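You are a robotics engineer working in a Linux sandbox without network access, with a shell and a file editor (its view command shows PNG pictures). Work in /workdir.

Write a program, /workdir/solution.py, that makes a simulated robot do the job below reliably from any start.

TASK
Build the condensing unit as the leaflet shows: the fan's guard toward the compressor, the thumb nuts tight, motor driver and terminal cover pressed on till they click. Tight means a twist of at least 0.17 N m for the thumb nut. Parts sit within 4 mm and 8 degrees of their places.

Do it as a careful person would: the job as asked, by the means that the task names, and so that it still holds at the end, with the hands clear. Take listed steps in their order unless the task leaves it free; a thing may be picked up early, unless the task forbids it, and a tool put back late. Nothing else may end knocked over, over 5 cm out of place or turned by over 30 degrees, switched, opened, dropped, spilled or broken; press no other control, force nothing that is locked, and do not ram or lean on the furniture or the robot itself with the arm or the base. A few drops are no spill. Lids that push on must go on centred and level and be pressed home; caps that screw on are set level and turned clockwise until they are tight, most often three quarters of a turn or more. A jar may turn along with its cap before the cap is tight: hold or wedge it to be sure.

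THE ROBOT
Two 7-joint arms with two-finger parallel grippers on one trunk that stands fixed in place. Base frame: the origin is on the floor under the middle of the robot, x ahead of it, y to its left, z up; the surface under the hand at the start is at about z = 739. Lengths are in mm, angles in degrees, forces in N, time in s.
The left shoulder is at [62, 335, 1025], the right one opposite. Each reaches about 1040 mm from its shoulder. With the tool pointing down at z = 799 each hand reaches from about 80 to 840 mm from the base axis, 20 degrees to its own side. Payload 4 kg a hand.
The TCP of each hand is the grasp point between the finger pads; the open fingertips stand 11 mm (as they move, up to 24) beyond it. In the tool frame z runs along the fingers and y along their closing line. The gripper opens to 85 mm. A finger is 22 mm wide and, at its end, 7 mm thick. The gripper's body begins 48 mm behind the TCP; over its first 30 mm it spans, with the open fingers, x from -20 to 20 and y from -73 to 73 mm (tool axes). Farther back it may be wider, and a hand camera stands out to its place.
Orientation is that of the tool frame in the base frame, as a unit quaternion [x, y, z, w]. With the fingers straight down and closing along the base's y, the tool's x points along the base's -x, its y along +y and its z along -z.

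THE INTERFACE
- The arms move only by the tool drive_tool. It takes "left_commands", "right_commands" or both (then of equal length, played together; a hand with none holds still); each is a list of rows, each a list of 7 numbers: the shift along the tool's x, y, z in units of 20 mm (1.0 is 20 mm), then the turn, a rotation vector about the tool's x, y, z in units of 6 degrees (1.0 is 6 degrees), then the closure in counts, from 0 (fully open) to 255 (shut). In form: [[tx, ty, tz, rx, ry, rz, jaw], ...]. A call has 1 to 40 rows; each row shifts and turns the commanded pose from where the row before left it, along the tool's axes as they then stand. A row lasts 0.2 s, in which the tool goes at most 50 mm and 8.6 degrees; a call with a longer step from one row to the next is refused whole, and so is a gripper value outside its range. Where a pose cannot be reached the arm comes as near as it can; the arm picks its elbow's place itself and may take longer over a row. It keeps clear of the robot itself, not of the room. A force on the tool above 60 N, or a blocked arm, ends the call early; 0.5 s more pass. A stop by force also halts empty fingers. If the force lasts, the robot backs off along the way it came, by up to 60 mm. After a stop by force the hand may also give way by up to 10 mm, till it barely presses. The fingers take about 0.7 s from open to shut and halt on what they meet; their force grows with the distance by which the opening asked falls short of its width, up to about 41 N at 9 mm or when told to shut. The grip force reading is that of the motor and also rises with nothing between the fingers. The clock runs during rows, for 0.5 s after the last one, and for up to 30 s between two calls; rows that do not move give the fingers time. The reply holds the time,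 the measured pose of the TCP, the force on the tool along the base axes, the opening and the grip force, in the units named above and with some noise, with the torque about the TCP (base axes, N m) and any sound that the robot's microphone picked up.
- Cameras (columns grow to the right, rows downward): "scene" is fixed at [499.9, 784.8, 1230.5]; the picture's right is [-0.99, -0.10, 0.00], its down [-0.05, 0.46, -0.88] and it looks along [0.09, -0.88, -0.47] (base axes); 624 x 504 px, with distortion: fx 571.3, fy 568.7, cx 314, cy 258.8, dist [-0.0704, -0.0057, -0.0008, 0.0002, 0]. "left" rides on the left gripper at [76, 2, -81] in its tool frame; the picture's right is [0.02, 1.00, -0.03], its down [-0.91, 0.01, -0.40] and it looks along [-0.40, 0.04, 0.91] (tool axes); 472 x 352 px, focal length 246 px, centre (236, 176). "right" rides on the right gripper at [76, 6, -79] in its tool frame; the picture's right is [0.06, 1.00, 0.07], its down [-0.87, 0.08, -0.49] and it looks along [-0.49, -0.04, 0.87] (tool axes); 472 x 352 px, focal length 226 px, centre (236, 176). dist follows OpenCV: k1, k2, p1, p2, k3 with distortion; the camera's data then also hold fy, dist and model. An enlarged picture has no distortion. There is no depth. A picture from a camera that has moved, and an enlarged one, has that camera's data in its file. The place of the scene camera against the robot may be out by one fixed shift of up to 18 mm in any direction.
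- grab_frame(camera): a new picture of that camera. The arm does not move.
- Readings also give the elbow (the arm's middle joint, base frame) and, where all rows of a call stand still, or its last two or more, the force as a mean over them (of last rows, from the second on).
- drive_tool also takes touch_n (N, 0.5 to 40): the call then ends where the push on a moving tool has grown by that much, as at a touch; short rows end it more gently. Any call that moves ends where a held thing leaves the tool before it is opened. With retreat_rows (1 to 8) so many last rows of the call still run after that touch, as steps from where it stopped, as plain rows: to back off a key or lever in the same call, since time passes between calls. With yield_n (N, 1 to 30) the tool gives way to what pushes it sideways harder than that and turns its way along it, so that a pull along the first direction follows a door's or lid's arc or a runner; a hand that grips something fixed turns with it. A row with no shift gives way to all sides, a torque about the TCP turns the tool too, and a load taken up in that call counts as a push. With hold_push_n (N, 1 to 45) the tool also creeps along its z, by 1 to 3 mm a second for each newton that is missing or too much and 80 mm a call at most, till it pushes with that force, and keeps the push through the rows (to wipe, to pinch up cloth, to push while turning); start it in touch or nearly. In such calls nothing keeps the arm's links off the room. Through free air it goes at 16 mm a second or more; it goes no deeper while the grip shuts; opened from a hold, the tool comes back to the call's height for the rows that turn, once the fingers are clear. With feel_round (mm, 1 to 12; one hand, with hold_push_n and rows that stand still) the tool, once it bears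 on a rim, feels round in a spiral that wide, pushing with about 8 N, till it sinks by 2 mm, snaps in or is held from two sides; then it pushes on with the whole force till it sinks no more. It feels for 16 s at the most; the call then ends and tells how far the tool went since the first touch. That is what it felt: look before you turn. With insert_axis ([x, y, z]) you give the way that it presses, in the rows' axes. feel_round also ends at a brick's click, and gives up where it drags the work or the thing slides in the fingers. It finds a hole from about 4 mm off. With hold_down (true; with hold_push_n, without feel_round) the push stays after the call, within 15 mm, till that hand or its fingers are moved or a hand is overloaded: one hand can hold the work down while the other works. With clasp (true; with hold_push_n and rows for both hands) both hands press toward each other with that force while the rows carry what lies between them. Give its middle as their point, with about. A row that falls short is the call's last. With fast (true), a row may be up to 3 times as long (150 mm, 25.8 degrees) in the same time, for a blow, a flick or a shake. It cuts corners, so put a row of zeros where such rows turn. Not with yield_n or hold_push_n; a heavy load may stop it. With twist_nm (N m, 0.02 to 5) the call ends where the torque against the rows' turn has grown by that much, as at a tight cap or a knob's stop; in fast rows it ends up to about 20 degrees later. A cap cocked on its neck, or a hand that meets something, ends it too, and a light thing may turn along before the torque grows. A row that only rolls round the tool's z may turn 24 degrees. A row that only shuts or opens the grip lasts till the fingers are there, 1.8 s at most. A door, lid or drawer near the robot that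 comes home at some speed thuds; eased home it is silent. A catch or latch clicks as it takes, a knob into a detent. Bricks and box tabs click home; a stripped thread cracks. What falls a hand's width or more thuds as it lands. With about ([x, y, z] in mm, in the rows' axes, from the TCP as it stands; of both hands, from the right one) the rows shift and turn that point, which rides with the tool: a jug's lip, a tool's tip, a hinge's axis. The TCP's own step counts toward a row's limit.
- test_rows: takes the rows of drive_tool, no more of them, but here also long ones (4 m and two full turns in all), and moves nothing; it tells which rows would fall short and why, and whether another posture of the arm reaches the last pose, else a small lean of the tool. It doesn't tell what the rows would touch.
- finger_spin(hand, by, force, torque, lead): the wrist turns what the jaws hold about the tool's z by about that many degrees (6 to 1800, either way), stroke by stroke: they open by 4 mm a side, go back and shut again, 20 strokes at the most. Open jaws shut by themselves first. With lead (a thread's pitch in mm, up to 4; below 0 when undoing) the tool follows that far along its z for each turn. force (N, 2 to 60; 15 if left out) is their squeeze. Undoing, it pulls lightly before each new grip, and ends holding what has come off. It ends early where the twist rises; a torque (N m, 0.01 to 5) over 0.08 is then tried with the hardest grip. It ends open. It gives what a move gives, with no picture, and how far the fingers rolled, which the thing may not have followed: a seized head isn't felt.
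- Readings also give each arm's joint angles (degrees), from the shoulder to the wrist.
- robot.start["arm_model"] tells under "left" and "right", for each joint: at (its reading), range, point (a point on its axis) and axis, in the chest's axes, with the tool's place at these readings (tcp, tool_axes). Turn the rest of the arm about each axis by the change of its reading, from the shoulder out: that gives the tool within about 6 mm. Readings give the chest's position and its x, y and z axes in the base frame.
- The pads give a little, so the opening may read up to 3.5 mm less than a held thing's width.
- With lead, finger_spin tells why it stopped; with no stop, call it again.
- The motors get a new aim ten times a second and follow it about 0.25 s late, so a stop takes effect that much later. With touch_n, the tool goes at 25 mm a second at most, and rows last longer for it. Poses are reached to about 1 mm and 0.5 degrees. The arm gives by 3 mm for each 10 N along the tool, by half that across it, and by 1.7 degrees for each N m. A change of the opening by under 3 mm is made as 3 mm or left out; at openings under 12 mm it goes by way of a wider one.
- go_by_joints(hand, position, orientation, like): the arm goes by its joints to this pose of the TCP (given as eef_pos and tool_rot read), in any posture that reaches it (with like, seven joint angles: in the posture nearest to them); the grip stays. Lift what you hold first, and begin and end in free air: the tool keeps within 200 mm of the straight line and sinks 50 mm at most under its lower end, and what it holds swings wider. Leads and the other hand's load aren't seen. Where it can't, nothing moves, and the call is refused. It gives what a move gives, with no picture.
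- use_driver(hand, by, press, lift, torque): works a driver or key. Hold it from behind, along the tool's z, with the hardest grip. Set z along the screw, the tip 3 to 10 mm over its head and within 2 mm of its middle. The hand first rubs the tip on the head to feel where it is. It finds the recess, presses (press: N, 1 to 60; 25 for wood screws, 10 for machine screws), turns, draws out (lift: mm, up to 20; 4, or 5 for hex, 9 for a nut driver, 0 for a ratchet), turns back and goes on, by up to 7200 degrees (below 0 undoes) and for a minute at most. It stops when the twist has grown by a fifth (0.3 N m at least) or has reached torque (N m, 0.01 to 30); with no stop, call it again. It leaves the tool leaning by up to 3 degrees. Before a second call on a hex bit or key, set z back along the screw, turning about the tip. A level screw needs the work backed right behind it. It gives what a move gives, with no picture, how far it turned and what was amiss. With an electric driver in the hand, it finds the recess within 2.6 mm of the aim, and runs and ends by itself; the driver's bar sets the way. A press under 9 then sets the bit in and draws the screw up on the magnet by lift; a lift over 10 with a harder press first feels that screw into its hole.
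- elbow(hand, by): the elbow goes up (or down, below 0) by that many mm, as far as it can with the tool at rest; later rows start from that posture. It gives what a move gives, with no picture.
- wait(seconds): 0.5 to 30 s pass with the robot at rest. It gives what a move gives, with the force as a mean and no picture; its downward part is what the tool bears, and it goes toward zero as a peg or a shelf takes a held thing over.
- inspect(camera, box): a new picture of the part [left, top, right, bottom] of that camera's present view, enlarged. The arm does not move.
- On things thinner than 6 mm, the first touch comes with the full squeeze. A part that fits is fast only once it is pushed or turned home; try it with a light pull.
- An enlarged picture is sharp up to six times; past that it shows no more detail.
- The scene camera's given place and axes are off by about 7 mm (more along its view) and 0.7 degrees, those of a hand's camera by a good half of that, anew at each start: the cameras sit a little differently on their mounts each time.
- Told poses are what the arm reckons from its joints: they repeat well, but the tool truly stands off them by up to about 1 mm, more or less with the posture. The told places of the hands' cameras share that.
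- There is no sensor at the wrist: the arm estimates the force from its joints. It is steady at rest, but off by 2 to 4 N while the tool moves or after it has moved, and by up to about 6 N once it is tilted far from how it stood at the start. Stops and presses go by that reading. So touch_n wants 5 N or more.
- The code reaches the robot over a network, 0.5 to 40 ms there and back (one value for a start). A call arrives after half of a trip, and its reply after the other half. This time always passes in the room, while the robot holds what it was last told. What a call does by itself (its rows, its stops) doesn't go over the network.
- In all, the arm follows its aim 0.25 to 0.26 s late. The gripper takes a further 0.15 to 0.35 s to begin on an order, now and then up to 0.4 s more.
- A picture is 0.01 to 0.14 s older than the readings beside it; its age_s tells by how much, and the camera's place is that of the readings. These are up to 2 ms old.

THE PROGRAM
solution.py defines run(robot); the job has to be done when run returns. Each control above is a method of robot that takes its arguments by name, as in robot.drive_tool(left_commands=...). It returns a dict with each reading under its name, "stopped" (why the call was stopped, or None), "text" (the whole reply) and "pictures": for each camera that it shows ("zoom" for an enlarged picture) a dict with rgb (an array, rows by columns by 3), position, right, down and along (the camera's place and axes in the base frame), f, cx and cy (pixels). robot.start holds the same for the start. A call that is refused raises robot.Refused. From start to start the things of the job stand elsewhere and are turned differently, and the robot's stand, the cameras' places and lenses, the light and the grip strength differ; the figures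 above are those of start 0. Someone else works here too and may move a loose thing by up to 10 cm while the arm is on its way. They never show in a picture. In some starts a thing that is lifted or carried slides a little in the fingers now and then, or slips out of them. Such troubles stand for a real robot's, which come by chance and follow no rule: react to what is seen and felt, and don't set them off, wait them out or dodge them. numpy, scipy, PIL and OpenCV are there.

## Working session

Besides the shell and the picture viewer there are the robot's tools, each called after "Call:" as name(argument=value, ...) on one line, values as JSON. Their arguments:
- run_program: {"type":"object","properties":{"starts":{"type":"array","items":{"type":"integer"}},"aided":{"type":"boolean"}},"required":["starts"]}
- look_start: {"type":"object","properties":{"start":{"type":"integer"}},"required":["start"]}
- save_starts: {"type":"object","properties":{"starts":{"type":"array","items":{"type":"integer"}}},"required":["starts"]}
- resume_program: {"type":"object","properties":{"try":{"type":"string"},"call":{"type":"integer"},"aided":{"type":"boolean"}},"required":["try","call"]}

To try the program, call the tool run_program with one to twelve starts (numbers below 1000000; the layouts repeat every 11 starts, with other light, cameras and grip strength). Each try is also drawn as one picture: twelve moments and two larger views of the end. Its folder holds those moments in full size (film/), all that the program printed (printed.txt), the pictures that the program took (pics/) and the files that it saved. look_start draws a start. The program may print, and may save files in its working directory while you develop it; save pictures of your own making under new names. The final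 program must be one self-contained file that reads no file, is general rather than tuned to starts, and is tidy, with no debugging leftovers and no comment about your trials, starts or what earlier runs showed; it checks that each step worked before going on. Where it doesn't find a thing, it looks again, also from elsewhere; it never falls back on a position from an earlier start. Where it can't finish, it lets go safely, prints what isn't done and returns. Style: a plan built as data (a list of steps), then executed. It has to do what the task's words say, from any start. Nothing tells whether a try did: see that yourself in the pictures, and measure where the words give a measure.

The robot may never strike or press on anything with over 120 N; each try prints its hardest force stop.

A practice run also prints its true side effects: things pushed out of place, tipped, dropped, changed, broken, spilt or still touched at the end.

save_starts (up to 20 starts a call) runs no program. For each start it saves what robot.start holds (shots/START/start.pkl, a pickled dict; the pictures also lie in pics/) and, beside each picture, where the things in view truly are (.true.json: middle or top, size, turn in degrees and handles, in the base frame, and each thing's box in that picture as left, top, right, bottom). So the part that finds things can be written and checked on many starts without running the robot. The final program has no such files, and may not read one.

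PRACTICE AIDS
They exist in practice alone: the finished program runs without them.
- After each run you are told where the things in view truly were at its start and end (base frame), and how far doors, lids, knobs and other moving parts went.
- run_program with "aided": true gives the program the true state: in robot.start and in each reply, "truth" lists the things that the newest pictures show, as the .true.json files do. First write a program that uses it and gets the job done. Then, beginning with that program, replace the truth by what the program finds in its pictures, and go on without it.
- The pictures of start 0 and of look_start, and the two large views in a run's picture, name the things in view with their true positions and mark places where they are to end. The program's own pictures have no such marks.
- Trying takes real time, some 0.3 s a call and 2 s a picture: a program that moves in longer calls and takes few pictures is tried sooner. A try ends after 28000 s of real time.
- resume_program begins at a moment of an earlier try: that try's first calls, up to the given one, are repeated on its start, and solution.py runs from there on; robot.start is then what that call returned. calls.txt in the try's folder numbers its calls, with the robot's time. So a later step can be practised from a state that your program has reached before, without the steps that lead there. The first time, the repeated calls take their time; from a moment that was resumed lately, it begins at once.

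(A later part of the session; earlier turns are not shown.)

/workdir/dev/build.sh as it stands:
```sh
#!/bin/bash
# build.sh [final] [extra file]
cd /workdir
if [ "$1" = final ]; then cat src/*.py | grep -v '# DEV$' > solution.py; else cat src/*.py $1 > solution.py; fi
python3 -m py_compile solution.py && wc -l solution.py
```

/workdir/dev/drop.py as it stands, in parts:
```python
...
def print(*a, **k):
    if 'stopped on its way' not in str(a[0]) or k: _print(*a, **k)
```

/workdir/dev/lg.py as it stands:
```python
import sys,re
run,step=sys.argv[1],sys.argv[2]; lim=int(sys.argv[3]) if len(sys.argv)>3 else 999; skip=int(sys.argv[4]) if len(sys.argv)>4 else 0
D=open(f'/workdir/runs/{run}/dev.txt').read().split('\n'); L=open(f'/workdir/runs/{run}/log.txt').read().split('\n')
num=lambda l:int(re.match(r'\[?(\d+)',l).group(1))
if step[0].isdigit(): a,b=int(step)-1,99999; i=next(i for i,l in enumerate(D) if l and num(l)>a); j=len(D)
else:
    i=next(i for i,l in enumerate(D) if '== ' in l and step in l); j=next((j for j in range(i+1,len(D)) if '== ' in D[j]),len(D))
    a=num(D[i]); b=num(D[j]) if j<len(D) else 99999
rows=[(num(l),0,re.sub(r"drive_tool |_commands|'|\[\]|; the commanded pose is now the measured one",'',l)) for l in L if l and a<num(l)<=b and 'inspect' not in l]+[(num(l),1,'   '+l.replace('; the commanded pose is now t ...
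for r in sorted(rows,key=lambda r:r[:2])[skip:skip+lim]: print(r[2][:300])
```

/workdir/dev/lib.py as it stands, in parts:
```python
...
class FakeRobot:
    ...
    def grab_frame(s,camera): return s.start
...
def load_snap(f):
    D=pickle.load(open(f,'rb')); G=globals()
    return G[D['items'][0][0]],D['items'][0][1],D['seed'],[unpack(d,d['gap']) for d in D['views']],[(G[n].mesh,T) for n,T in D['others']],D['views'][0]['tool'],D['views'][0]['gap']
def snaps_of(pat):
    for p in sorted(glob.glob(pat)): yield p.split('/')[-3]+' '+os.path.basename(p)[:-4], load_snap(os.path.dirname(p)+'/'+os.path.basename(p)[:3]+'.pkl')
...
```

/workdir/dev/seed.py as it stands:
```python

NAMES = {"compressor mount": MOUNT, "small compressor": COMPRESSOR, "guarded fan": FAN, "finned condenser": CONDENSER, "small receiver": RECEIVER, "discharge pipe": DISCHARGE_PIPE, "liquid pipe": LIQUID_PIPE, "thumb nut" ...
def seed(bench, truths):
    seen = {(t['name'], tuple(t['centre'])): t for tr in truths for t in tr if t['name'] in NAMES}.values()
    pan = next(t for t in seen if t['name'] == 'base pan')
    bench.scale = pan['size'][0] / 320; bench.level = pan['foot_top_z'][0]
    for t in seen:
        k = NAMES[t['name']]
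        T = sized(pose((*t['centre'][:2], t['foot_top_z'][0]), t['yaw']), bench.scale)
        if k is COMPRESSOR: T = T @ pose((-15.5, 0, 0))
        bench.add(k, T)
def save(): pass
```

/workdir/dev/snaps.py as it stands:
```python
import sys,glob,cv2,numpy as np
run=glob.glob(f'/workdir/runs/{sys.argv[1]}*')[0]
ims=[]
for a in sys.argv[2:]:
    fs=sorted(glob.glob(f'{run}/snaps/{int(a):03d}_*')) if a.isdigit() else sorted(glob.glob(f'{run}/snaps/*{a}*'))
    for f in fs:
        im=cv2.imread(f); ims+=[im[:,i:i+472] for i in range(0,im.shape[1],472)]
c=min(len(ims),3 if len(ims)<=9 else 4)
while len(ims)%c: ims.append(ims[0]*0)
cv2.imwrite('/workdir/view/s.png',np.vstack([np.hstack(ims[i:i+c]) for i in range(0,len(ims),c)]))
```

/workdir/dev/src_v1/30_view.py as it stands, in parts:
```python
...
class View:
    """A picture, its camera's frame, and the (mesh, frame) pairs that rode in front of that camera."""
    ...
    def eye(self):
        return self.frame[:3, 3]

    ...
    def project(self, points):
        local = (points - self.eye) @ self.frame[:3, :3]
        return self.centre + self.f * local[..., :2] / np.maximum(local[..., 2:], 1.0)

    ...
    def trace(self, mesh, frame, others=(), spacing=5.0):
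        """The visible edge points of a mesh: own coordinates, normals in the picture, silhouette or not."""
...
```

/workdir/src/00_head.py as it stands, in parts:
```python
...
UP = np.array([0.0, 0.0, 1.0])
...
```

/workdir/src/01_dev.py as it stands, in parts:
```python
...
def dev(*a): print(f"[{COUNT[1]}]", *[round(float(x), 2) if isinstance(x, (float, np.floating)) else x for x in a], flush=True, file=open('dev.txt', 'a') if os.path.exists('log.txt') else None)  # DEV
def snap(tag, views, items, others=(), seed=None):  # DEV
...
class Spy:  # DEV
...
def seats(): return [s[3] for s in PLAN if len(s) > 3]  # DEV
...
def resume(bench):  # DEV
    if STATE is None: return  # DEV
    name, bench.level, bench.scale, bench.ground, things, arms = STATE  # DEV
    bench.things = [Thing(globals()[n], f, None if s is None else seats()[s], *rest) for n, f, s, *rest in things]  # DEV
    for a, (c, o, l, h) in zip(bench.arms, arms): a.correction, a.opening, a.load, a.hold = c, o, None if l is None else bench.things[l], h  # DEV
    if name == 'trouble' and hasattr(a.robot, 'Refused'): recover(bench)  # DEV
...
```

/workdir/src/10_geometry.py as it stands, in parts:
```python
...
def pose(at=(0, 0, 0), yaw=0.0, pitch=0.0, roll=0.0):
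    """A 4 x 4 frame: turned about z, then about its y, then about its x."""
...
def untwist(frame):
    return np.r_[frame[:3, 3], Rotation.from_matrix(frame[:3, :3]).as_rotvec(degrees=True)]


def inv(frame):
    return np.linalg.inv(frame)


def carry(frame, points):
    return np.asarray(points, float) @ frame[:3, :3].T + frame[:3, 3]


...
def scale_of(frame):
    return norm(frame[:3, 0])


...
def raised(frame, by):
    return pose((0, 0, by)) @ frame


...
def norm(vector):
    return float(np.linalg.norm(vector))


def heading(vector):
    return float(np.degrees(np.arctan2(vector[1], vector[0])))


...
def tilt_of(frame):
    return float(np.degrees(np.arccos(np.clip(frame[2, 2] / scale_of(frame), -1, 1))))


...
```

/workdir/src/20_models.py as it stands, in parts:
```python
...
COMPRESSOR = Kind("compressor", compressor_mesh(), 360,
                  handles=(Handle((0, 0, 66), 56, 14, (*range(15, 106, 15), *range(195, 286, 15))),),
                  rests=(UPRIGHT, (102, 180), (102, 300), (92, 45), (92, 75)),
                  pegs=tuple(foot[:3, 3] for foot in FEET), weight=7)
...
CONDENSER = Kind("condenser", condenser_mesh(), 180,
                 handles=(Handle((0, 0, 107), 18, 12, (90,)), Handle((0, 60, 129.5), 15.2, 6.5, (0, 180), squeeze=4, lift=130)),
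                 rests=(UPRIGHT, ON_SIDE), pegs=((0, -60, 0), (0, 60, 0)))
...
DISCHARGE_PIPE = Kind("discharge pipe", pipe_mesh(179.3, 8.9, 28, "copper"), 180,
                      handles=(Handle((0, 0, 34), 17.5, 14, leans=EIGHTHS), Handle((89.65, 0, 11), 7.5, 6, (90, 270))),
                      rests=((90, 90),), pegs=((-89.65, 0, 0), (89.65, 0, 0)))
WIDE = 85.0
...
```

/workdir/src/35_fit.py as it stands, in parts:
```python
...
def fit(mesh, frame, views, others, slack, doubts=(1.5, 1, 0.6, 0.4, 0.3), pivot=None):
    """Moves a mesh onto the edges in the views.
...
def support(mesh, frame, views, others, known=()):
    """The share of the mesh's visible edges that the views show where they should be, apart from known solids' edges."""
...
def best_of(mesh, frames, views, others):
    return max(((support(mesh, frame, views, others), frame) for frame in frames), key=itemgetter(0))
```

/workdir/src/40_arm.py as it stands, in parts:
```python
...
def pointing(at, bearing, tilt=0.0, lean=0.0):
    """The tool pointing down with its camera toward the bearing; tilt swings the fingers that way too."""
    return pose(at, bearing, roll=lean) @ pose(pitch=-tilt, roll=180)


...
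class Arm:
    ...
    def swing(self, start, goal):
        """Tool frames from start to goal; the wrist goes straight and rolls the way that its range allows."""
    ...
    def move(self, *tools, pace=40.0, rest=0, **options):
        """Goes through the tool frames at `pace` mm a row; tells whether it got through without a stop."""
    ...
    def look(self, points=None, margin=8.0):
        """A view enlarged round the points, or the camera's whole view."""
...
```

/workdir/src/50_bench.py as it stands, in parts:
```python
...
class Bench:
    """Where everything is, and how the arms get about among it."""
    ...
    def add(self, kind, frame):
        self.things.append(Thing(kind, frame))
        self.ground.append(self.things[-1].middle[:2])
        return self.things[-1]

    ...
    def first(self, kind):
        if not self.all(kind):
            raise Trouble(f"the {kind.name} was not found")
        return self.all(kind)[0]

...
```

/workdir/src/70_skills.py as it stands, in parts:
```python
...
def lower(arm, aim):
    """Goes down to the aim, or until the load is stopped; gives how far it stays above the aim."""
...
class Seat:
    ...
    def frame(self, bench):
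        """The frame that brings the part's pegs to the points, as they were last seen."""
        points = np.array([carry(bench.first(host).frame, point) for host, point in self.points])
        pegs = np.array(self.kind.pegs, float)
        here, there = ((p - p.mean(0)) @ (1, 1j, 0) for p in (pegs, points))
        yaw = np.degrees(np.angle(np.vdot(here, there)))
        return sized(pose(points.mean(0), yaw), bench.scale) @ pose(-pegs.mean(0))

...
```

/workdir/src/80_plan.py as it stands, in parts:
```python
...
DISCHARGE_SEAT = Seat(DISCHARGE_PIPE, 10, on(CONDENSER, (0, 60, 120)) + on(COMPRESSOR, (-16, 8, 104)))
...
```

View /workdir/view/s.png

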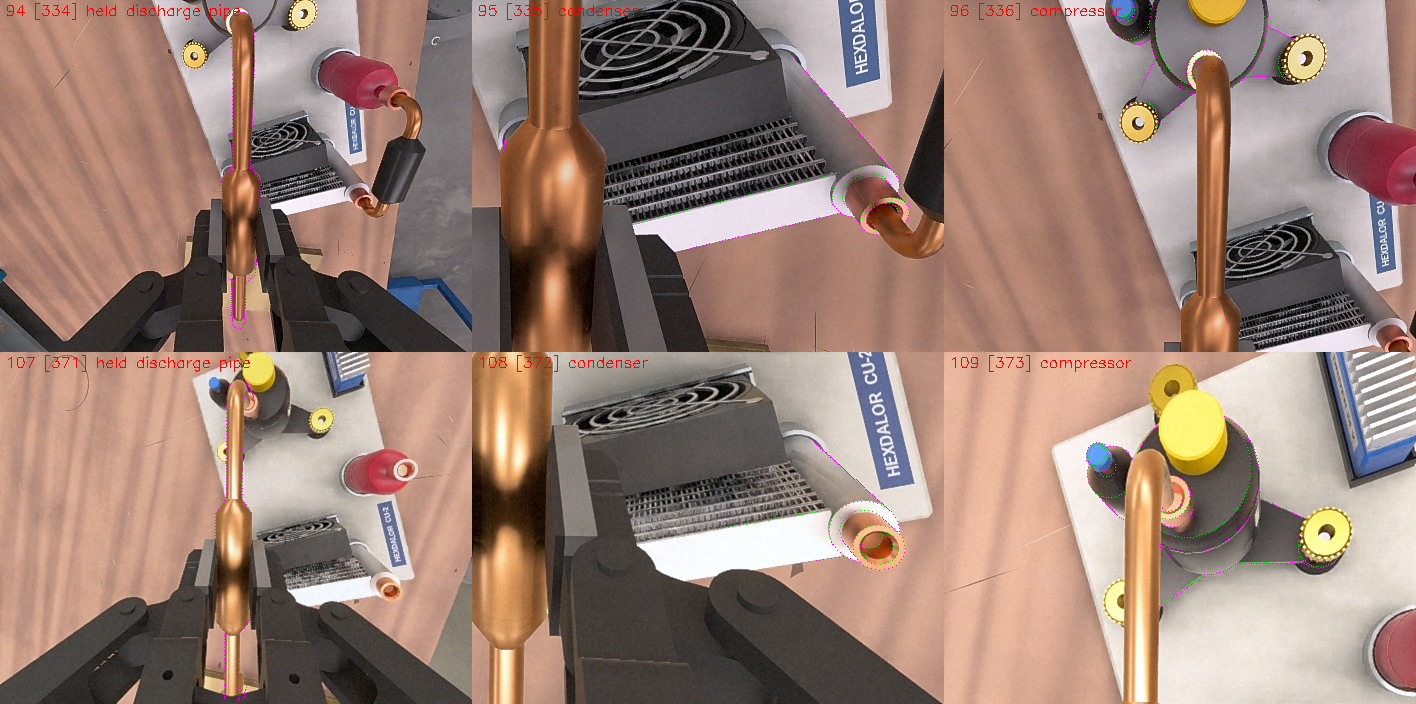

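View /workdir/runs/024_start101/film.png

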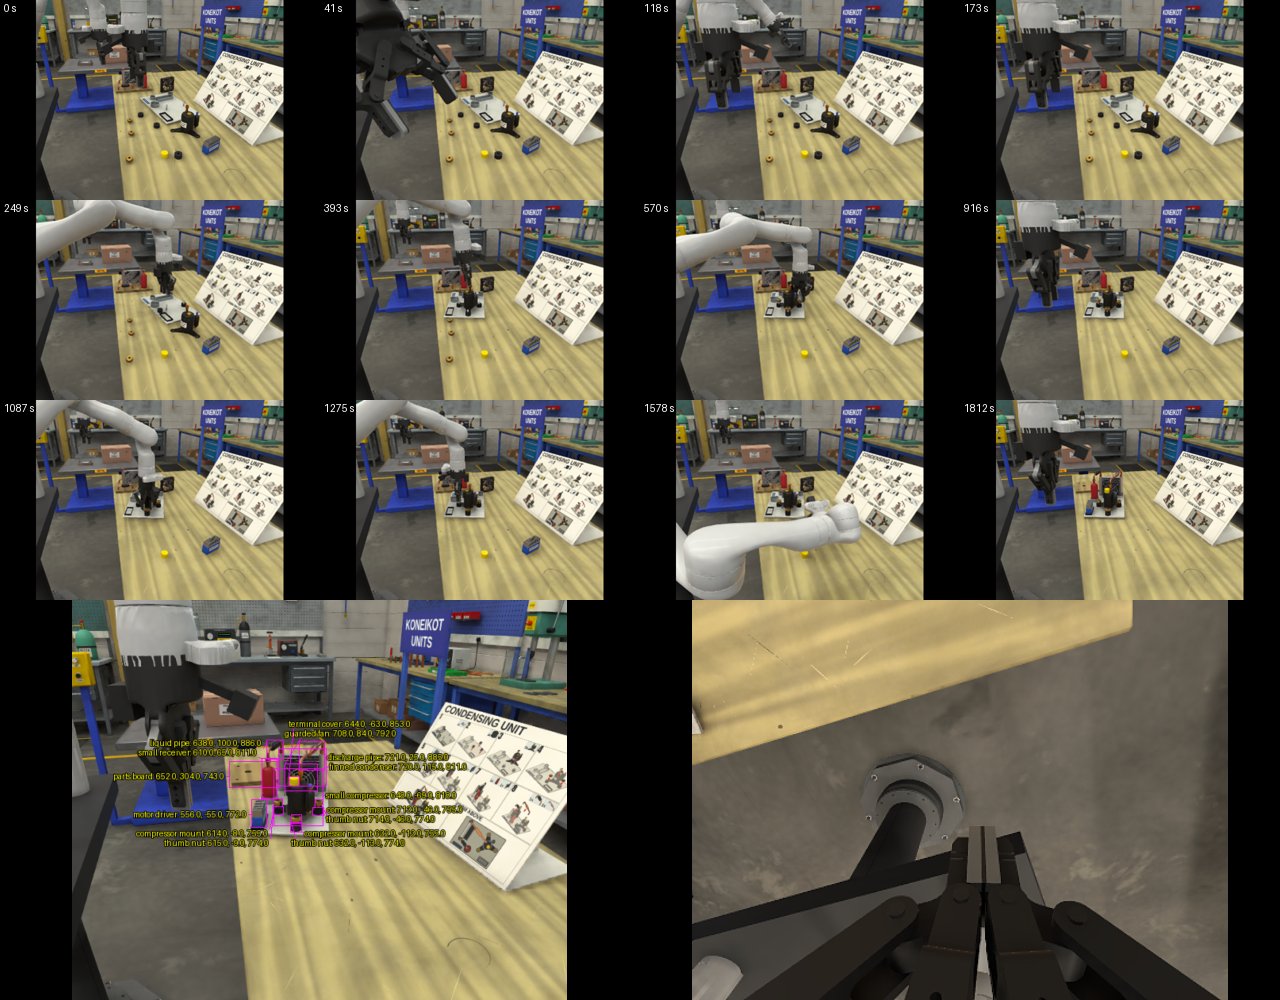

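```bash
cd /workdir && cat > dev/y1.py <<'EOF'
exec(open('/workdir/dev/lib.py').read())
ims=[]
for n in (107,108,109):
    kind,T,seed_,views,others,tool,gap=load_snap(f'/workdir/runs/021_start11/snaps/{n}.pkl')
    v=views[0]
    items=[(kind.mesh,T)]+[o for o in others if o[0] in (DISCHARGE_PIPE.mesh,COMPRESSOR.mesh,CONDENSER.mesh)]
    im=np.clip(v.rgb[:,:,::-1],0,255).astype(np.uint8); im=cv2.resize(im,None,fx=2,fy=2,interpolation=cv2.INTER_CUBIC)
    for m,F in items:
        loc,nn,rim=v.trace(m,F,[o for o in [(kind.mesh,T)]+others if o[0] is not m],3)
        for p,r in zip(v.project(carry(F,loc)),rim): cv2.circle(im,tuple(np.rint(2*p+.5).astype(int).tolist()),0,(255,0,255) if r else (0,255,0),-1)
    ims.append(im); print(v.f,gap,scale_of(T))
cv2.imwrite('/workdir/view/s.png',np.hstack([ims[0][:,300:700],ims[2][:,200:900]]))
EOF
python3 dev/y1.py; grep -E "calibration|gauge" runs/021_start11/dev.txt; python3 dev/lg.py 021_start11 374 6
```

```text
[16] calibration left 0.89 [-4.85  2.95 -0.77 -0.09 -0.29  0.03]
[29] calibration right 0.74 [-0.27 -0.65 -3.3   0.42  0.26 -0.02]
[35] gauge right [ 0.03  0.02 -0.  ] [ 741.97 -100.85  740.17] 93.89
[41] gauge left [-0.03 -0.07  0.  ] [ 741.82 -100.66  739.5 ] 93.84
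374 {left: 3} 673.4 [715.0, -82.5, 925.4] [2.8, 0.4, -1.0] [-0.07, 0.32, -0.06] 15.9 29.6 [23.0, 60.6, -19.7, 34.8, 8.4, 67.0, 60.0] 
375 {left: 6, touch_n: 7} 675.0 [715.6, -82.6, 917.2] [1.6, 1.4, 0.7] [-0.16, 0.33, -0.06] 15.9 30.0 [23.1, 61.2, -19.6, 34.9, 8.5, 66.6, 60.4] ["stopped in row 6 (left hand): the force on the tool changed by as much as was asked; the commanded pose now lies on the rows line, as far along as the too
   [375]   down stopped in row 6 (left hand): the force on the tool changed by as much as was asked; the commanded pose now lies on the row's line, as far along as the tool got [0.38 0.16 8.79] [1.6 1.4 0.7]
376 {left: 3, touch_n: 10} 676.4 [714.9, -82.9, 917.2] [1.4, 0.3, -0.1] [-0.02, 0.38, -0.03] 15.9 29.5 [23.1, 60.7, -19.5, 36.1, 8.6, 65.6, 60.1] ["stopped in row 3 (left hand): the force on the tool changed by as much as was asked; the commanded pose now lies on the rows line, as far along as the t
   [376]   down stopped in row 3 (left hand): the force on the tool changed by as much as was asked; the commanded pose now lies on the row's line, as far along as the tool got [-0.32 -0.14  8.79] [ 1.4  0.3 -0.1]
377 {left: 7} 678.3 [706.9, -69.1, 968.6] [2.5, -0.8, 0.8] [0.07, 0.44, -0.09] 15.9 29.9 [22.6, 57.3, -19.6, 33.8, 8.1, 71.6, 59.7] Traceback (most recent call last):
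  File "/workdir/dev/y1.py", line 4, in <module>
    kind,T,seed_,views,others,tool,gap=load_snap(f'/workdir/runs/021_start11/snaps/{n}.pkl')
                                       ~~~~~~~~~^^^^^^^^^^^^^^^^^^^^^^^^^^^^^^^^^^^^^^^^^^^^
  File "<string>", line 60, in load_snap
KeyError: 'CUP'
```

View /workdir/view/s.png

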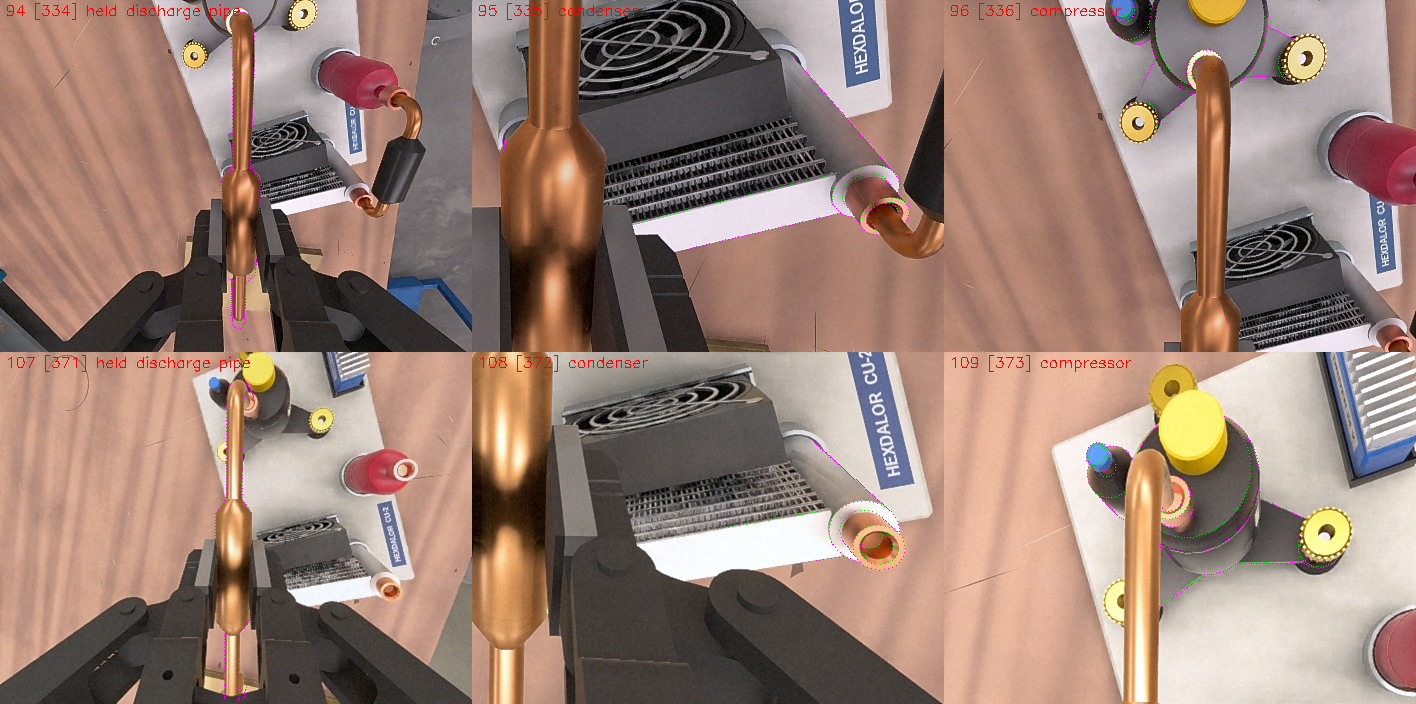

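```bash
cd /workdir && sed -i "s/for n,T in D\['others'\]\]/for n,T in D['others'] if n in G]/" dev/lib.py && python3 dev/y1.py
```

```text
259.0 16 0.9386295936043563
605.9 16 0.9386295568367141
549.1 16 0.9386300001545202
```

View /workdir/view/s.png

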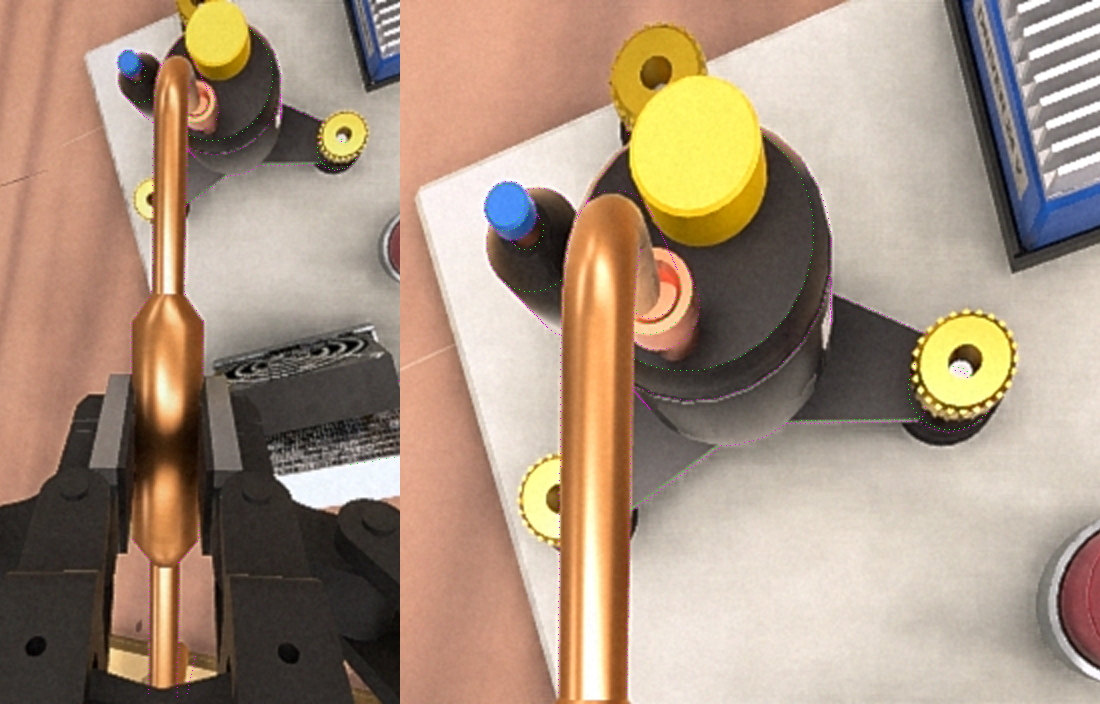

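```bash
cd /workdir && ls runs/021_start11/states | tr '\n' ' '; cat dev/st.py; python3 - <<'EOF'
import pickle
S=pickle.load(open('/workdir/runs/021_start11/states/362.pkl','rb'))
print(len(S),S[:3],[ (t[0],)+tuple(t[2:]) for t in S[-2]],[(a[1],a[2]) for a in S[-1]])
EOF
sed -n '360,376p' runs/021_start11/calls.txt | cut -c1-150; sed -n '360,376p' runs/021_start11/log.txt | cut -c1-100; grep -n "SEAT = \|SEATS = " runs/021_start11/solution.py
```

```text
103.pkl 118.pkl 138.pkl 154.pkl 169.pkl 2.pkl 204.pkl 219.pkl 235.pkl 242.pkl 258.pkl 265.pkl 281.pkl 296.pkl 311.pkl 362.pkl 72.pkl 88.pkl import sys,glob,base64
f=glob.glob(f'/workdir/runs/{sys.argv[1]}/states/{sys.argv[2]}.pkl')[0]
open('/workdir/dev/state.py','w').write(f"import base64\nSTATE = pickle.loads(base64.b64decode({base64.b64encode(open(f,'rb').read())!r}))\nCOUNT[1] = {sys.argv[2]}\n")
360 652.9 s inspect
361 653.3 s inspect
362 653.7 s inspect
363 658.9 s drive_tool
364 658.9 s inspect
365 660.7 s drive_tool
366 662.2 s drive_tool
367 663.7 s drive_tool
368 665.2 s drive_tool
369 665.2 s inspect
370 671.6 s drive_tool
371 671.6 s inspect
372 671.6 s inspect
373 671.8 s inspect
374 673.4 s drive_tool
375 675.0 s drive_tool
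376 676.4 s drive_tool
360 inspect {'camera': 'left', 'box': [194, 173, 313, 262]} 
361 inspect {'camera': 'left', 'box': [218, 173, 306, 239]} 
362 inspect {'camera': 'left', 'box': [129, 163, 218, 229]} 
363 drive_tool {'left_commands': 20} 658.9 [674.7, 304.5, 851.3] [2.1, -0.8, 2.5] [0.08, 0.48, 0.21]
364 inspect {'camera': 'left', 'box': [65, 36, 430, 308]} 
365 drive_tool {'left_commands': 3} 660.7 [687.0, 313.8, 814.7] [1.5, -0.3, 1.8] [0.16, 0.28, 0.22] 
366 drive_tool {'left_commands': 1, 'touch_n': 8} 662.2 [687.4, 312.9, 789.0] [1.5, -0.2, 1.4] [0.02
367 drive_tool {'left_commands': 2} 663.7 [687.5, 312.9, 790.1] [1.8, -0.3, 1.3] [-0.06, 0.11, 0.25]
368 drive_tool {'left_commands': 5} 665.2 [687.3, 312.4, 814.3] [1.5, 0.5, 0.8] [-0.08, 0.29, 0.09] 
369 inspect {'camera': 'left', 'box': [18, 17, 467, 352]} 
370 drive_tool {'left_commands': 29} 671.6 [705.6, -68.2, 967.8] [2.2, -0.6, 0.3] [0.12, 0.35, 0.01]
371 inspect {'camera': 'left', 'box': [18, 17, 467, 352]} 
372 inspect {'camera': 'left', 'box': [225, 166, 417, 309]} 
373 inspect {'camera': 'left', 'box': [153, 0, 364, 158]} 
374 drive_tool {'left_commands': 3} 673.4 [715.0, -82.5, 925.4] [2.8, 0.4, -1.0] [-0.07, 0.32, -0.06
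375 drive_tool {'left_commands': 6, 'touch_n': 7} 675.0 [715.6, -82.6, 917.2] [1.6, 1.4, 0.7] [-0.16
376 drive_tool {'left_commands': 3, 'touch_n': 10} 676.4 [714.9, -82.9, 917.2] [1.4, 0.3, -0.1] [-0.
245:COMPRESSOR_SEAT = pose((78, 18, 28))Traceback (most recent call last):
  File "<stdin>", line 3, in <module>
IndexError: tuple index out of range
```

```bash
cd /workdir && cat > dev/y2.py <<'EOF'
exec(open('/workdir/dev/lib.py').read())
import base64
S=pickle.load(open('/workdir/runs/021_start11/states/362.pkl','rb'))
print(S[:3],[len(a) for a in S[-1]],[(t[0],)+tuple(t[2:]) for t in S[-2]])
D=pickle.load(open('/workdir/runs/021_start11/snaps/109.pkl','rb'))
for n,T in D['items']+D['others']: print(n,T[:3,3],heading(T[:,0]),tilt_of(T))
print(S[-1])
EOF
python3 dev/y2.py
```

```text
('set the discharge pipe', np.float64(739.8351830303257), 0.9386296380354594) [2, 2] [('PAN', False, False), ('COMPRESSOR', True, False), ('DRIVER', True, False), ('RECEIVER', True, False), ('FAN', True, False), ('CONDENSER', True, False), ('BOARD', False, False), ('DISCHARGE_PIPE', False, False), ('MOUNT', True, False), ('MOUNT', True, False), ('MOUNT', True, False), ('COVER', True, False), ('NUT', True, False), ('NUT', True, False), ('NUT', True, False)]
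COMPRESSOR [ 715.27 -186.54  766.12] -72.75077756039504 1.668685248064749e-05
CUP [ 676.96 -121.6   739.84] -72.73834498803852 1.1922300139301147e-05
DRIVER [ 640.11 -243.69  751.1 ] -72.43650682591013 1.059505231752994e-05
RECEIVER [ 610.45 -121.26  751.1 ] -0.30881029450556347 9.507220963046152e-06
FAN [675.04 -49.21 751.1 ] -72.31533831308944 0.0
CONDENSER [664.59 -19.54 751.1 ] -72.78922868993617 5.3318147119265075e-06
BOARD [689.62 251.89 739.84] 88.21411331954552 5.0509930079323e-06
DISCHARGE_PIPE [708.82 -72.24 923.17] -89.78452820254597 0.5827431486465283
MOUNT [ 658.57 -174.61  751.1 ] 6.70792907259724 2.5853980265985207e-05
MOUNT [ 753.68 -143.88  751.1 ] 6.434638015623276 1.3660378340025536e-05
MOUNT [ 731.89 -242.79  751.1 ] 7.599525210897718 2.1121193543184415e-05
COVER [ 713.18 -198.29  844.02] -0.8583755234916677 6.097163388881822e-06
NUT [ 657.64 -173.71  776.91] -1.0187214252576182 1.4388049231413678e-05
NUT [ 754.62 -143.92  776.91] 0.08960764255065551 1.7139386334714558e-05
NUT [ 732.01 -242.72  776.91] -0.933916573434969 1.0966921055636708e-05
[(array([[ 1.  , -0.  , -0.01, -4.83],
       [ 0.  ,  1.  ,  0.  ,  3.09],
       [ 0.01, -0.  ,  1.  , -0.8 ],
       [ 0.  ,  0.  ,  0.  ,  1.  ]]), 85.0), (array([[ 1.  ,  0.  ,  0.  , -0.19],
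       [-0.  ,  1.  , -0.01, -0.67],
       [-0.  ,  0.01,  1.  , -3.3 ],
       [ 0.  ,  0.  ,  0.  ,  1.  ]]), 0.0)]
```

```bash
cd /workdir && cat > dev/y2.py <<'EOF'
exec(open('/workdir/dev/lib.py').read())
import base64
S=pickle.load(open('/workdir/runs/021_start11/states/362.pkl','rb'))
D=pickle.load(open('/workdir/runs/021_start11/snaps/109.pkl','rb'))
things=[]; used=set()
for n,T in D['items']+D['others']:
    n='PAN' if n=='CUP' else n
    s=next((i for i,x in enumerate(seats()) if x.kind is globals()[n] and id(x) not in used),None) if n!='DISCHARGE_PIPE' else None
    if s is not None: used.add(id(seats()[s]))
    things.append((n,T,s,n in('NUT','COVER','DRIVER'),False))
k=[t[0] for t in things].index('DISCHARGE_PIPE')
st=('x',S[1],S[2],[t[1][:2,3] for t in things],things,[(S[-1][0][0],17.5*S[2]-12,k,inv(D['views'][0]['tool'])@things[k][1]),(S[-1][1][0],0.,None,np.eye(4))])
open('/workdir/dev/state11.py','w').write(f"import base64\nSTATE = pickle.loads(base64.b64decode({base64.b64encode(pickle.dumps(st))!r}))\nCOUNT[1] = 373\n")
EOF
python3 dev/y2.py; cat > dev/y3.py <<'EOF'
def run(robot):
    robot = Spy(robot); bench = Bench(robot); resume(bench)
    arm, other = bench.arms; thing = arm.load; seat = DISCHARGE_SEAT
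    turn = min(thing.kind.turns, key=lambda t: norm(untwist(inv(arm.tool) @ seat.frame(bench) @ t @ inv(arm.hold))[3:]))
    aim = seat.frame(bench) @ turn @ inv(arm.hold)
    arm.move(raised(aim, 17), raised(aim, 12), pace=20, rest=2)
    ports = [carry(bench.first(h).frame, np.add(p, (0, 0, 10))) for h, p in seat.points]
    dev(ports, carry(thing.frame, thing.kind.pegs))
    items = [(t.kind.mesh, t.frame) for t in (thing, bench.first(COMPRESSOR), bench.first(CONDENSER))]
    box = np.array(list(itertools.product((-12, 12), (-12, 12), (-10, 30))))
    snap('own', [arm.look(ports[1] + box, 2)], items, items)
    sc = View(robot.grab_frame(camera='scene')['pictures']['scene'])
    for p in ports:
        u, v = sc.project(p + 10 * UP)
        robot.inspect(camera='scene', box=[int(u - 52), int(v - 42), int(u + 52), int(v + 42)])
    other.opening = WIDE
    for at, bearing in (((470, -260, 880), 25), ((640, -420, 900), 70)):
        other.move(*other.swing(other.tool, pointing(at, bearing, 70)), rest=2)
        snap('side', [other.look(p + box, 2) for p in ports], items, items)
    other.move(*other.swing(other.tool, other.home))
    lower(arm, aim)
    snap('own', [arm.look(ports[1] + box, 2)], items, items)
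    for p in ports:
        u, v = sc.project(p + 10 * UP)
        robot.inspect(camera='scene', box=[int(u - 52), int(v - 42), int(u + 52), int(v + 42)])
EOF
dev/build.sh "dev/state11.py dev/y3.py"
```

```text
2032 solution.py
```

Call:
resume_program(try="021_start11", call=373, aided=true)

```text
start 11: the program ran to its end; ended at 702 s after 20 calls; force stops 0; side effects: cu hot is still touched; picture: runs/030_start11/film.png
truly, at the start (base frame, mm): compressor mount middle [553.0, -300.0, 746.0], turned -79.0 degrees; compressor mount middle [604.0, -345.0, 746.0], turned -85.0 degrees; compressor mount middle [514.0, -421.0, 746.0], turned -91.0 degrees; small compressor middle [696.0, -388.0, 792.0], turned -118.0 degrees; guarded fan middle [699.0, 115.0, 782.0], turned -120.0 degrees; finned condenser middle [689.0, 255.0, 806.0], turned 88.0 degrees; small receiver middle [751.0, 195.0, 806.0], turned -68.0 degrees; discharge pipe middle [691.0, 315.0, 764.0], turned 178.0 degrees; liquid pipe middle [636.0, 195.0, 765.0], turned 178.0 degrees; thumb nut middle [481.0, -259.0, 746.0], turned -94.0 degrees; thumb nut middle [607.0, -547.0, 746.0], turned -70.0 degrees; thumb nut middle [555.0, -381.0, 746.0], turned -90.0 degrees; terminal cover middle [498.0, -304.0, 747.0], turned -121.0 degrees; motor driver middle [708.0, -522.0, 762.0], turned -25.0 degrees; parts board middle [689.0, 251.0, 746.0], turned -92.0 degrees; base pan middle [742.0, -101.0, 759.0], turned -80.0 degrees
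truly, at the end (base frame, mm): compressor mount middle [732.0, -243.0, 758.0], turned -55.0 degrees; compressor mount middle [658.0, -175.0, 758.0], turned -55.0 degrees; small compressor middle [719.0, -201.0, 819.0], turned -73.0 degrees; guarded fan middle [674.0, -50.0, 793.0], turned -72.0 degrees; finned condenser middle [664.0, -19.0, 811.0], turned 107.0 degrees; small receiver middle [609.0, -122.0, 811.0], turned -68.0 degrees; discharge pipe middle [719.0, -86.0, 892.0], turned 89.0 degrees; liquid pipe middle [587.0, 120.0, 748.0], turned 75.0 degrees; thumb nut middle [754.0, -145.0, 784.0], turned 1.0 degrees; thumb nut middle [657.0, -175.0, 784.0], turned -43.0 degrees; thumb nut middle [731.0, -243.0, 784.0], turned 179.0 degrees; terminal cover middle [712.0, -199.0, 852.0], turned -62.0 degrees; motor driver middle [639.0, -244.0, 774.0], turned -73.0 degrees; base pan middle [676.0, -122.0, 759.0], turned -73.0 degrees; parts board middle [689.0, 251.0, 746.0], turned -92.0 degrees
```

```bash
cd /workdir; cat runs/030_start11/dev.txt; ls runs/030_start11/pics; python3 dev/snaps.py 030 1 2 3 4; python3 - <<'EOF'
import cv2,glob,numpy as np
ims=[cv2.imread(f) for f in sorted(glob.glob('/workdir/runs/030_start11/pics/*.png'))]
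ims=[cv2.resize(i,(354,286)) for i in ims if i.shape[1]>500][-4:]
cv2.imwrite('/workdir/view/s.png',np.vstack([cv2.imread('/workdir/view/s.png'),np.hstack(ims)]))
EOF
```

```text
[376] [array([718.39,  -2.87, 873.12]), array([ 717.99, -169.97,  873.12])] [[ 718.41   -1.93  875.73]
 [ 717.53 -170.22  876.12]]
[389]   down stopped in row 4 (left hand): the force on the tool changed  [-0.72  0.06  8.69] [0.6 0.6 1. ]
[390]   down stopped in row 3 (left hand): the force on the tool changed  [-0.22  0.06  9.09] [0.7 1.6 1.2]
415_zoom.json
415_zoom.png
416_left.json
416_left.png
417_right.json
417_right.png
419_zoom.json
419_zoom.png
420_scene.json
420_scene.png
421_zoom.json
421_zoom.png
422_zoom.json
422_zoom.png
425_zoom.json
425_zoom.png
426_zoom.json
426_zoom.png
428_zoom.json
428_zoom.png
429_zoom.json
429_zoom.png
433_zoom.json
433_zoom.png
434_zoom.json
434_zoom.png
435_zoom.json
435_zoom.png
```

View /workdir/view/s.png

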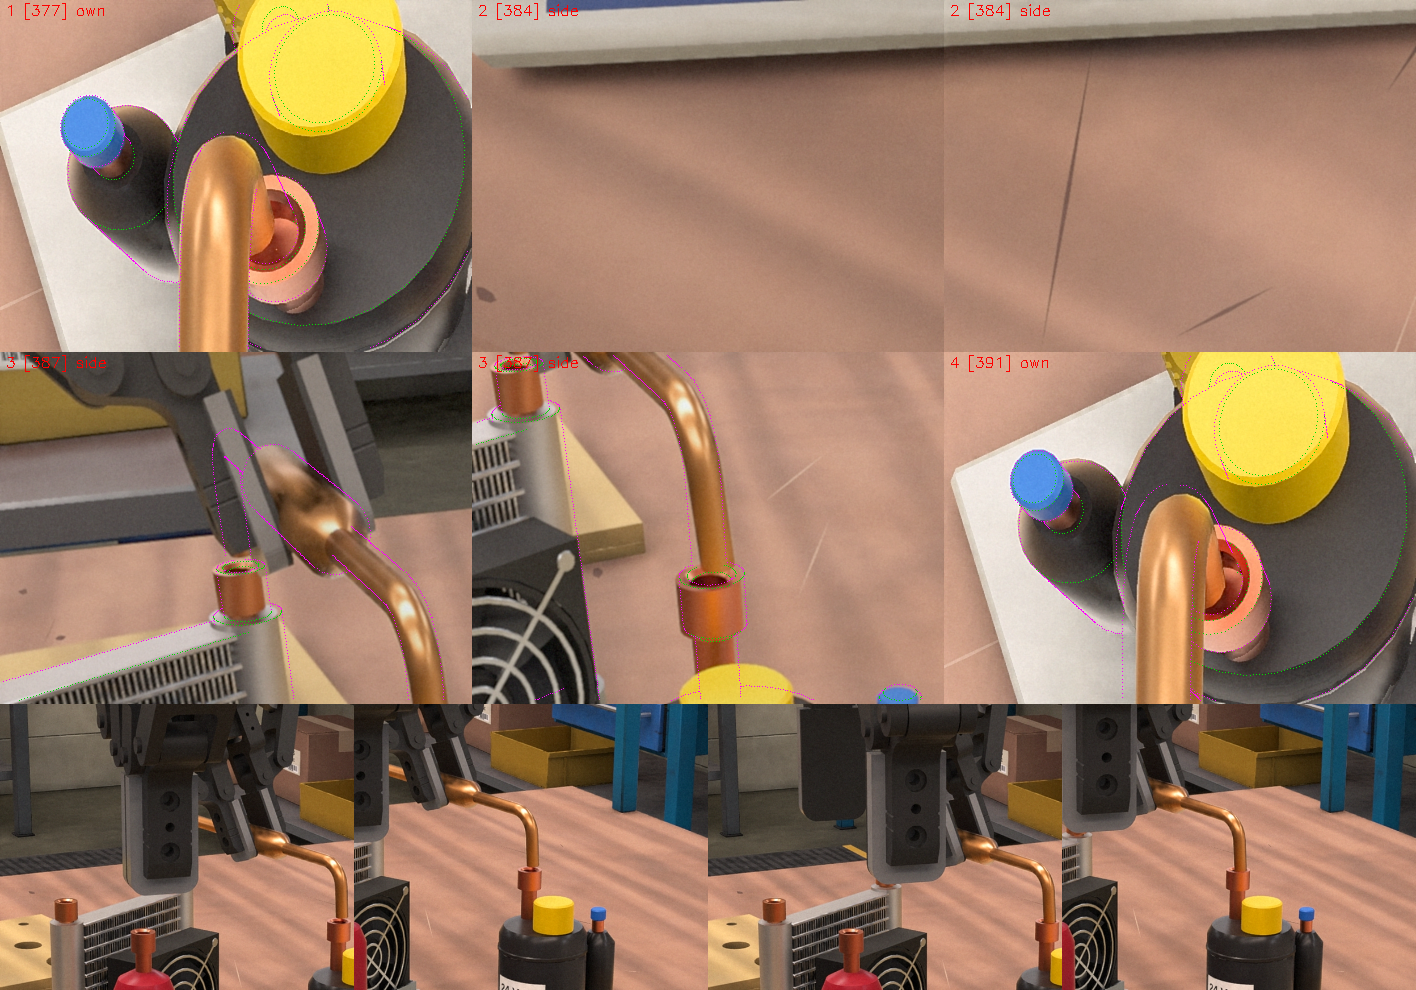

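```bash
cd /workdir && cat > dev/y4.py <<'EOF'
exec(open('/workdir/dev/lib.py').read())
last=None
for tag,(kind,T,seed_,views,others,tool,gap) in list(snaps_of('/workdir/runs/021*/snaps/*held_liq*'))+list(snaps_of('/workdir/runs/021*/snaps/*held_dis*')):
    key=tag.split()[0],kind.name
    n=n+1 if key==last else 0; last=key
    if n>1: continue
    pivot=pose(carry(T,(0,0,34))); pivot[:3,:3]=tool[:3,:3]
    fs=[fit(kind.mesh,pivot@pose(roll=r)@inv(pivot)@T,views,others,(2,.5,.3,4,2,1.5,0),pivot=pivot) for r in (-4,0,4)]
    s,F=best_of(kind.mesh,fs,views,others)
    print(tag[:30],'lean %3.0f'%np.degrees(np.arcsin(tool[2,1])),untwist(inv(pivot)@F@inv(T)@pivot),'%.2f %.2f'%(support(kind.mesh,T,views,others),s))
EOF
python3 dev/y4.py
```

```text
021_start11 090_318_held_liqui lean   0 [-0.13 -0.06  0.25 -0.8  -0.15 -0.1 ] 0.92 0.94
021_start12 092_344_held_liqui lean  -0 [-0.14  0.02  0.35 -0.1  -0.17 -0.01] 0.93 0.96
021_start12 093_346_held_liqui lean   0 [-0.22  0.03  0.31 -0.04 -0.18 -0.  ] 0.97 0.97
021_start13 089_310_held_liqui lean   0 [-0.09  0.    0.11  0.15 -0.06  0.02] 0.96 0.96
021_start13 090_312_held_liqui lean   0 [-0.06  0.02  0.08 -0.04  0.01 -0.04] 0.95 0.96
021_start14 087_316_held_liqui lean   0 [-0.01  0.01  0.01  0.06  0.02  0.  ] 0.97 0.97
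021_start14 088_318_held_liqui lean   0 [-0.02  0.    0.03 -0.04 -0.01 -0.  ] 0.95 0.96
021_start15 099_339_held_liqui lean   0 [-0.13 -0.    0.17 -0.02 -0.09 -0.  ] 0.95 0.96
021_start15 100_341_held_liqui lean   0 [-0.15  0.    0.16 -0.05 -0.05  0.01] 0.92 0.94
021_start16 094_332_held_liqui lean  -0 [-0.23 -0.04  0.28 -0.28 -0.04 -0.03] 0.96 0.96
021_start16 095_334_held_liqui lean  -0 [-0.12  0.    0.11 -0.13 -0.05 -0.03] 0.95 0.94
021_start17 104_357_held_liqui lean   0 [-0.   -0.   -0.   -0.11  0.01 -0.02] 0.97 0.97
021_start17 105_359_held_liqui lean  -0 [-0.   -0.01 -0.   -0.08 -0.01 -0.01] 0.96 0.96
021_start18 101_371_held_liqui lean  -0 [-0.11 -0.    0.14 -0.14 -0.09 -0.04] 0.96 0.96
021_start18 102_373_held_liqui lean  -0 [-0.1  -0.02  0.12 -0.01 -0.09  0.04] 0.96 0.95
021_start19 100_373_held_liqui lean   0 [-0.15  0.04  0.29  0.04 -0.02 -0.02] 0.95 0.95
021_start19 101_375_held_liqui lean   0 [-0.18  0.04  0.25  0.08 -0.19  0.  ] 0.95 0.94
021_start11 106_369_held_disch lean -12 [ 0.03 -0.01  0.09  0.2   0.08  0.06] 0.91 0.90
021_start11 107_371_held_disch lean -12 [-0.18 -0.02  0.05 -2.1  -0.1  -0.63] 0.88 0.86
021_start12 098_360_held_disch lean   0 [ 0.    0.04  0.01  0.41 -0.1   0.08] 0.91 0.88
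021_start12 099_362_held_disch lean   0 [0.02 0.01 0.09 0.21 0.05 0.05] 0.92 0.93
021_start13 095_326_held_disch lean   0 [-0.01  0.01  0.01  0.21 -0.02  0.07] 0.96 0.96
021_start13 096_328_held_disch lean  -0 [ 0.02  0.01 -0.05  0.12  0.36  0.05] 0.90 0.91
021_start14 093_332_held_disch lean  -0 [-0.03 -0.04  0.06 -0.84 -0.01  0.02] 0.95 0.95
021_start14 094_334_held_disch lean  -1 [ 0.22 -0.04  0.04 -1.08 -1.2   0.11] 0.82 0.80
021_start15 105_355_held_disch lean  -0 [-0.02 -0.    0.08  0.24  0.14  0.01] 0.95 0.95
021_start15 106_357_held_disch lean  -1 [-0.07 -0.    0.08  0.35 -0.07  0.01] 0.95 0.94
021_start16 100_348_held_disch lean -12 [-0.22  0.05  0.11  0.72 -0.19 -0.06] 0.85 0.85
021_start16 101_350_held_disch lean -12 [ 0.08  0.03  0.03  0.65 -0.35 -0.  ] 0.83 0.84
021_start17 110_374_held_disch lean  24 [-0.01  0.01  0.09  0.06 -0.02 -0.01] 0.88 0.89
021_start17 111_376_held_disch lean  24 [-0.02  0.01  0.04  0.23  0.03 -0.01] 0.95 0.95
021_start18 107_387_held_disch lean   0 [-0.07  0.02  0.09  4.36  0.06 -0.03] 0.93 0.92
021_start18 108_389_held_disch lean   0 [ 0.   -0.01  0.04 -0.28 -0.11 -0.  ] 0.93 0.93
021_start19 106_389_held_disch lean  12 [-0.18  0.01  0.06 -1.17  0.5  -0.29] 0.93 0.95
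021_start19 107_392_held_disch lean  12 [-0.13 -0.01  0.11 -1.32  0.45 -0.3 ] 0.94 0.93
021_start20 112_399_held_disch lean  -0 [-0.03 -0.03  0.06 -1.08  0.07  0.01] 0.95 0.96
021_start20 113_401_held_disch lean  -0 [ 0.06  0.04  0.03  1.11 -0.04  0.02] 0.87 0.88
021_start21 140_491_held_disch lean -24 [-0.11  0.19  0.01  3.32 -0.48  0.05] 0.31 0.44
```

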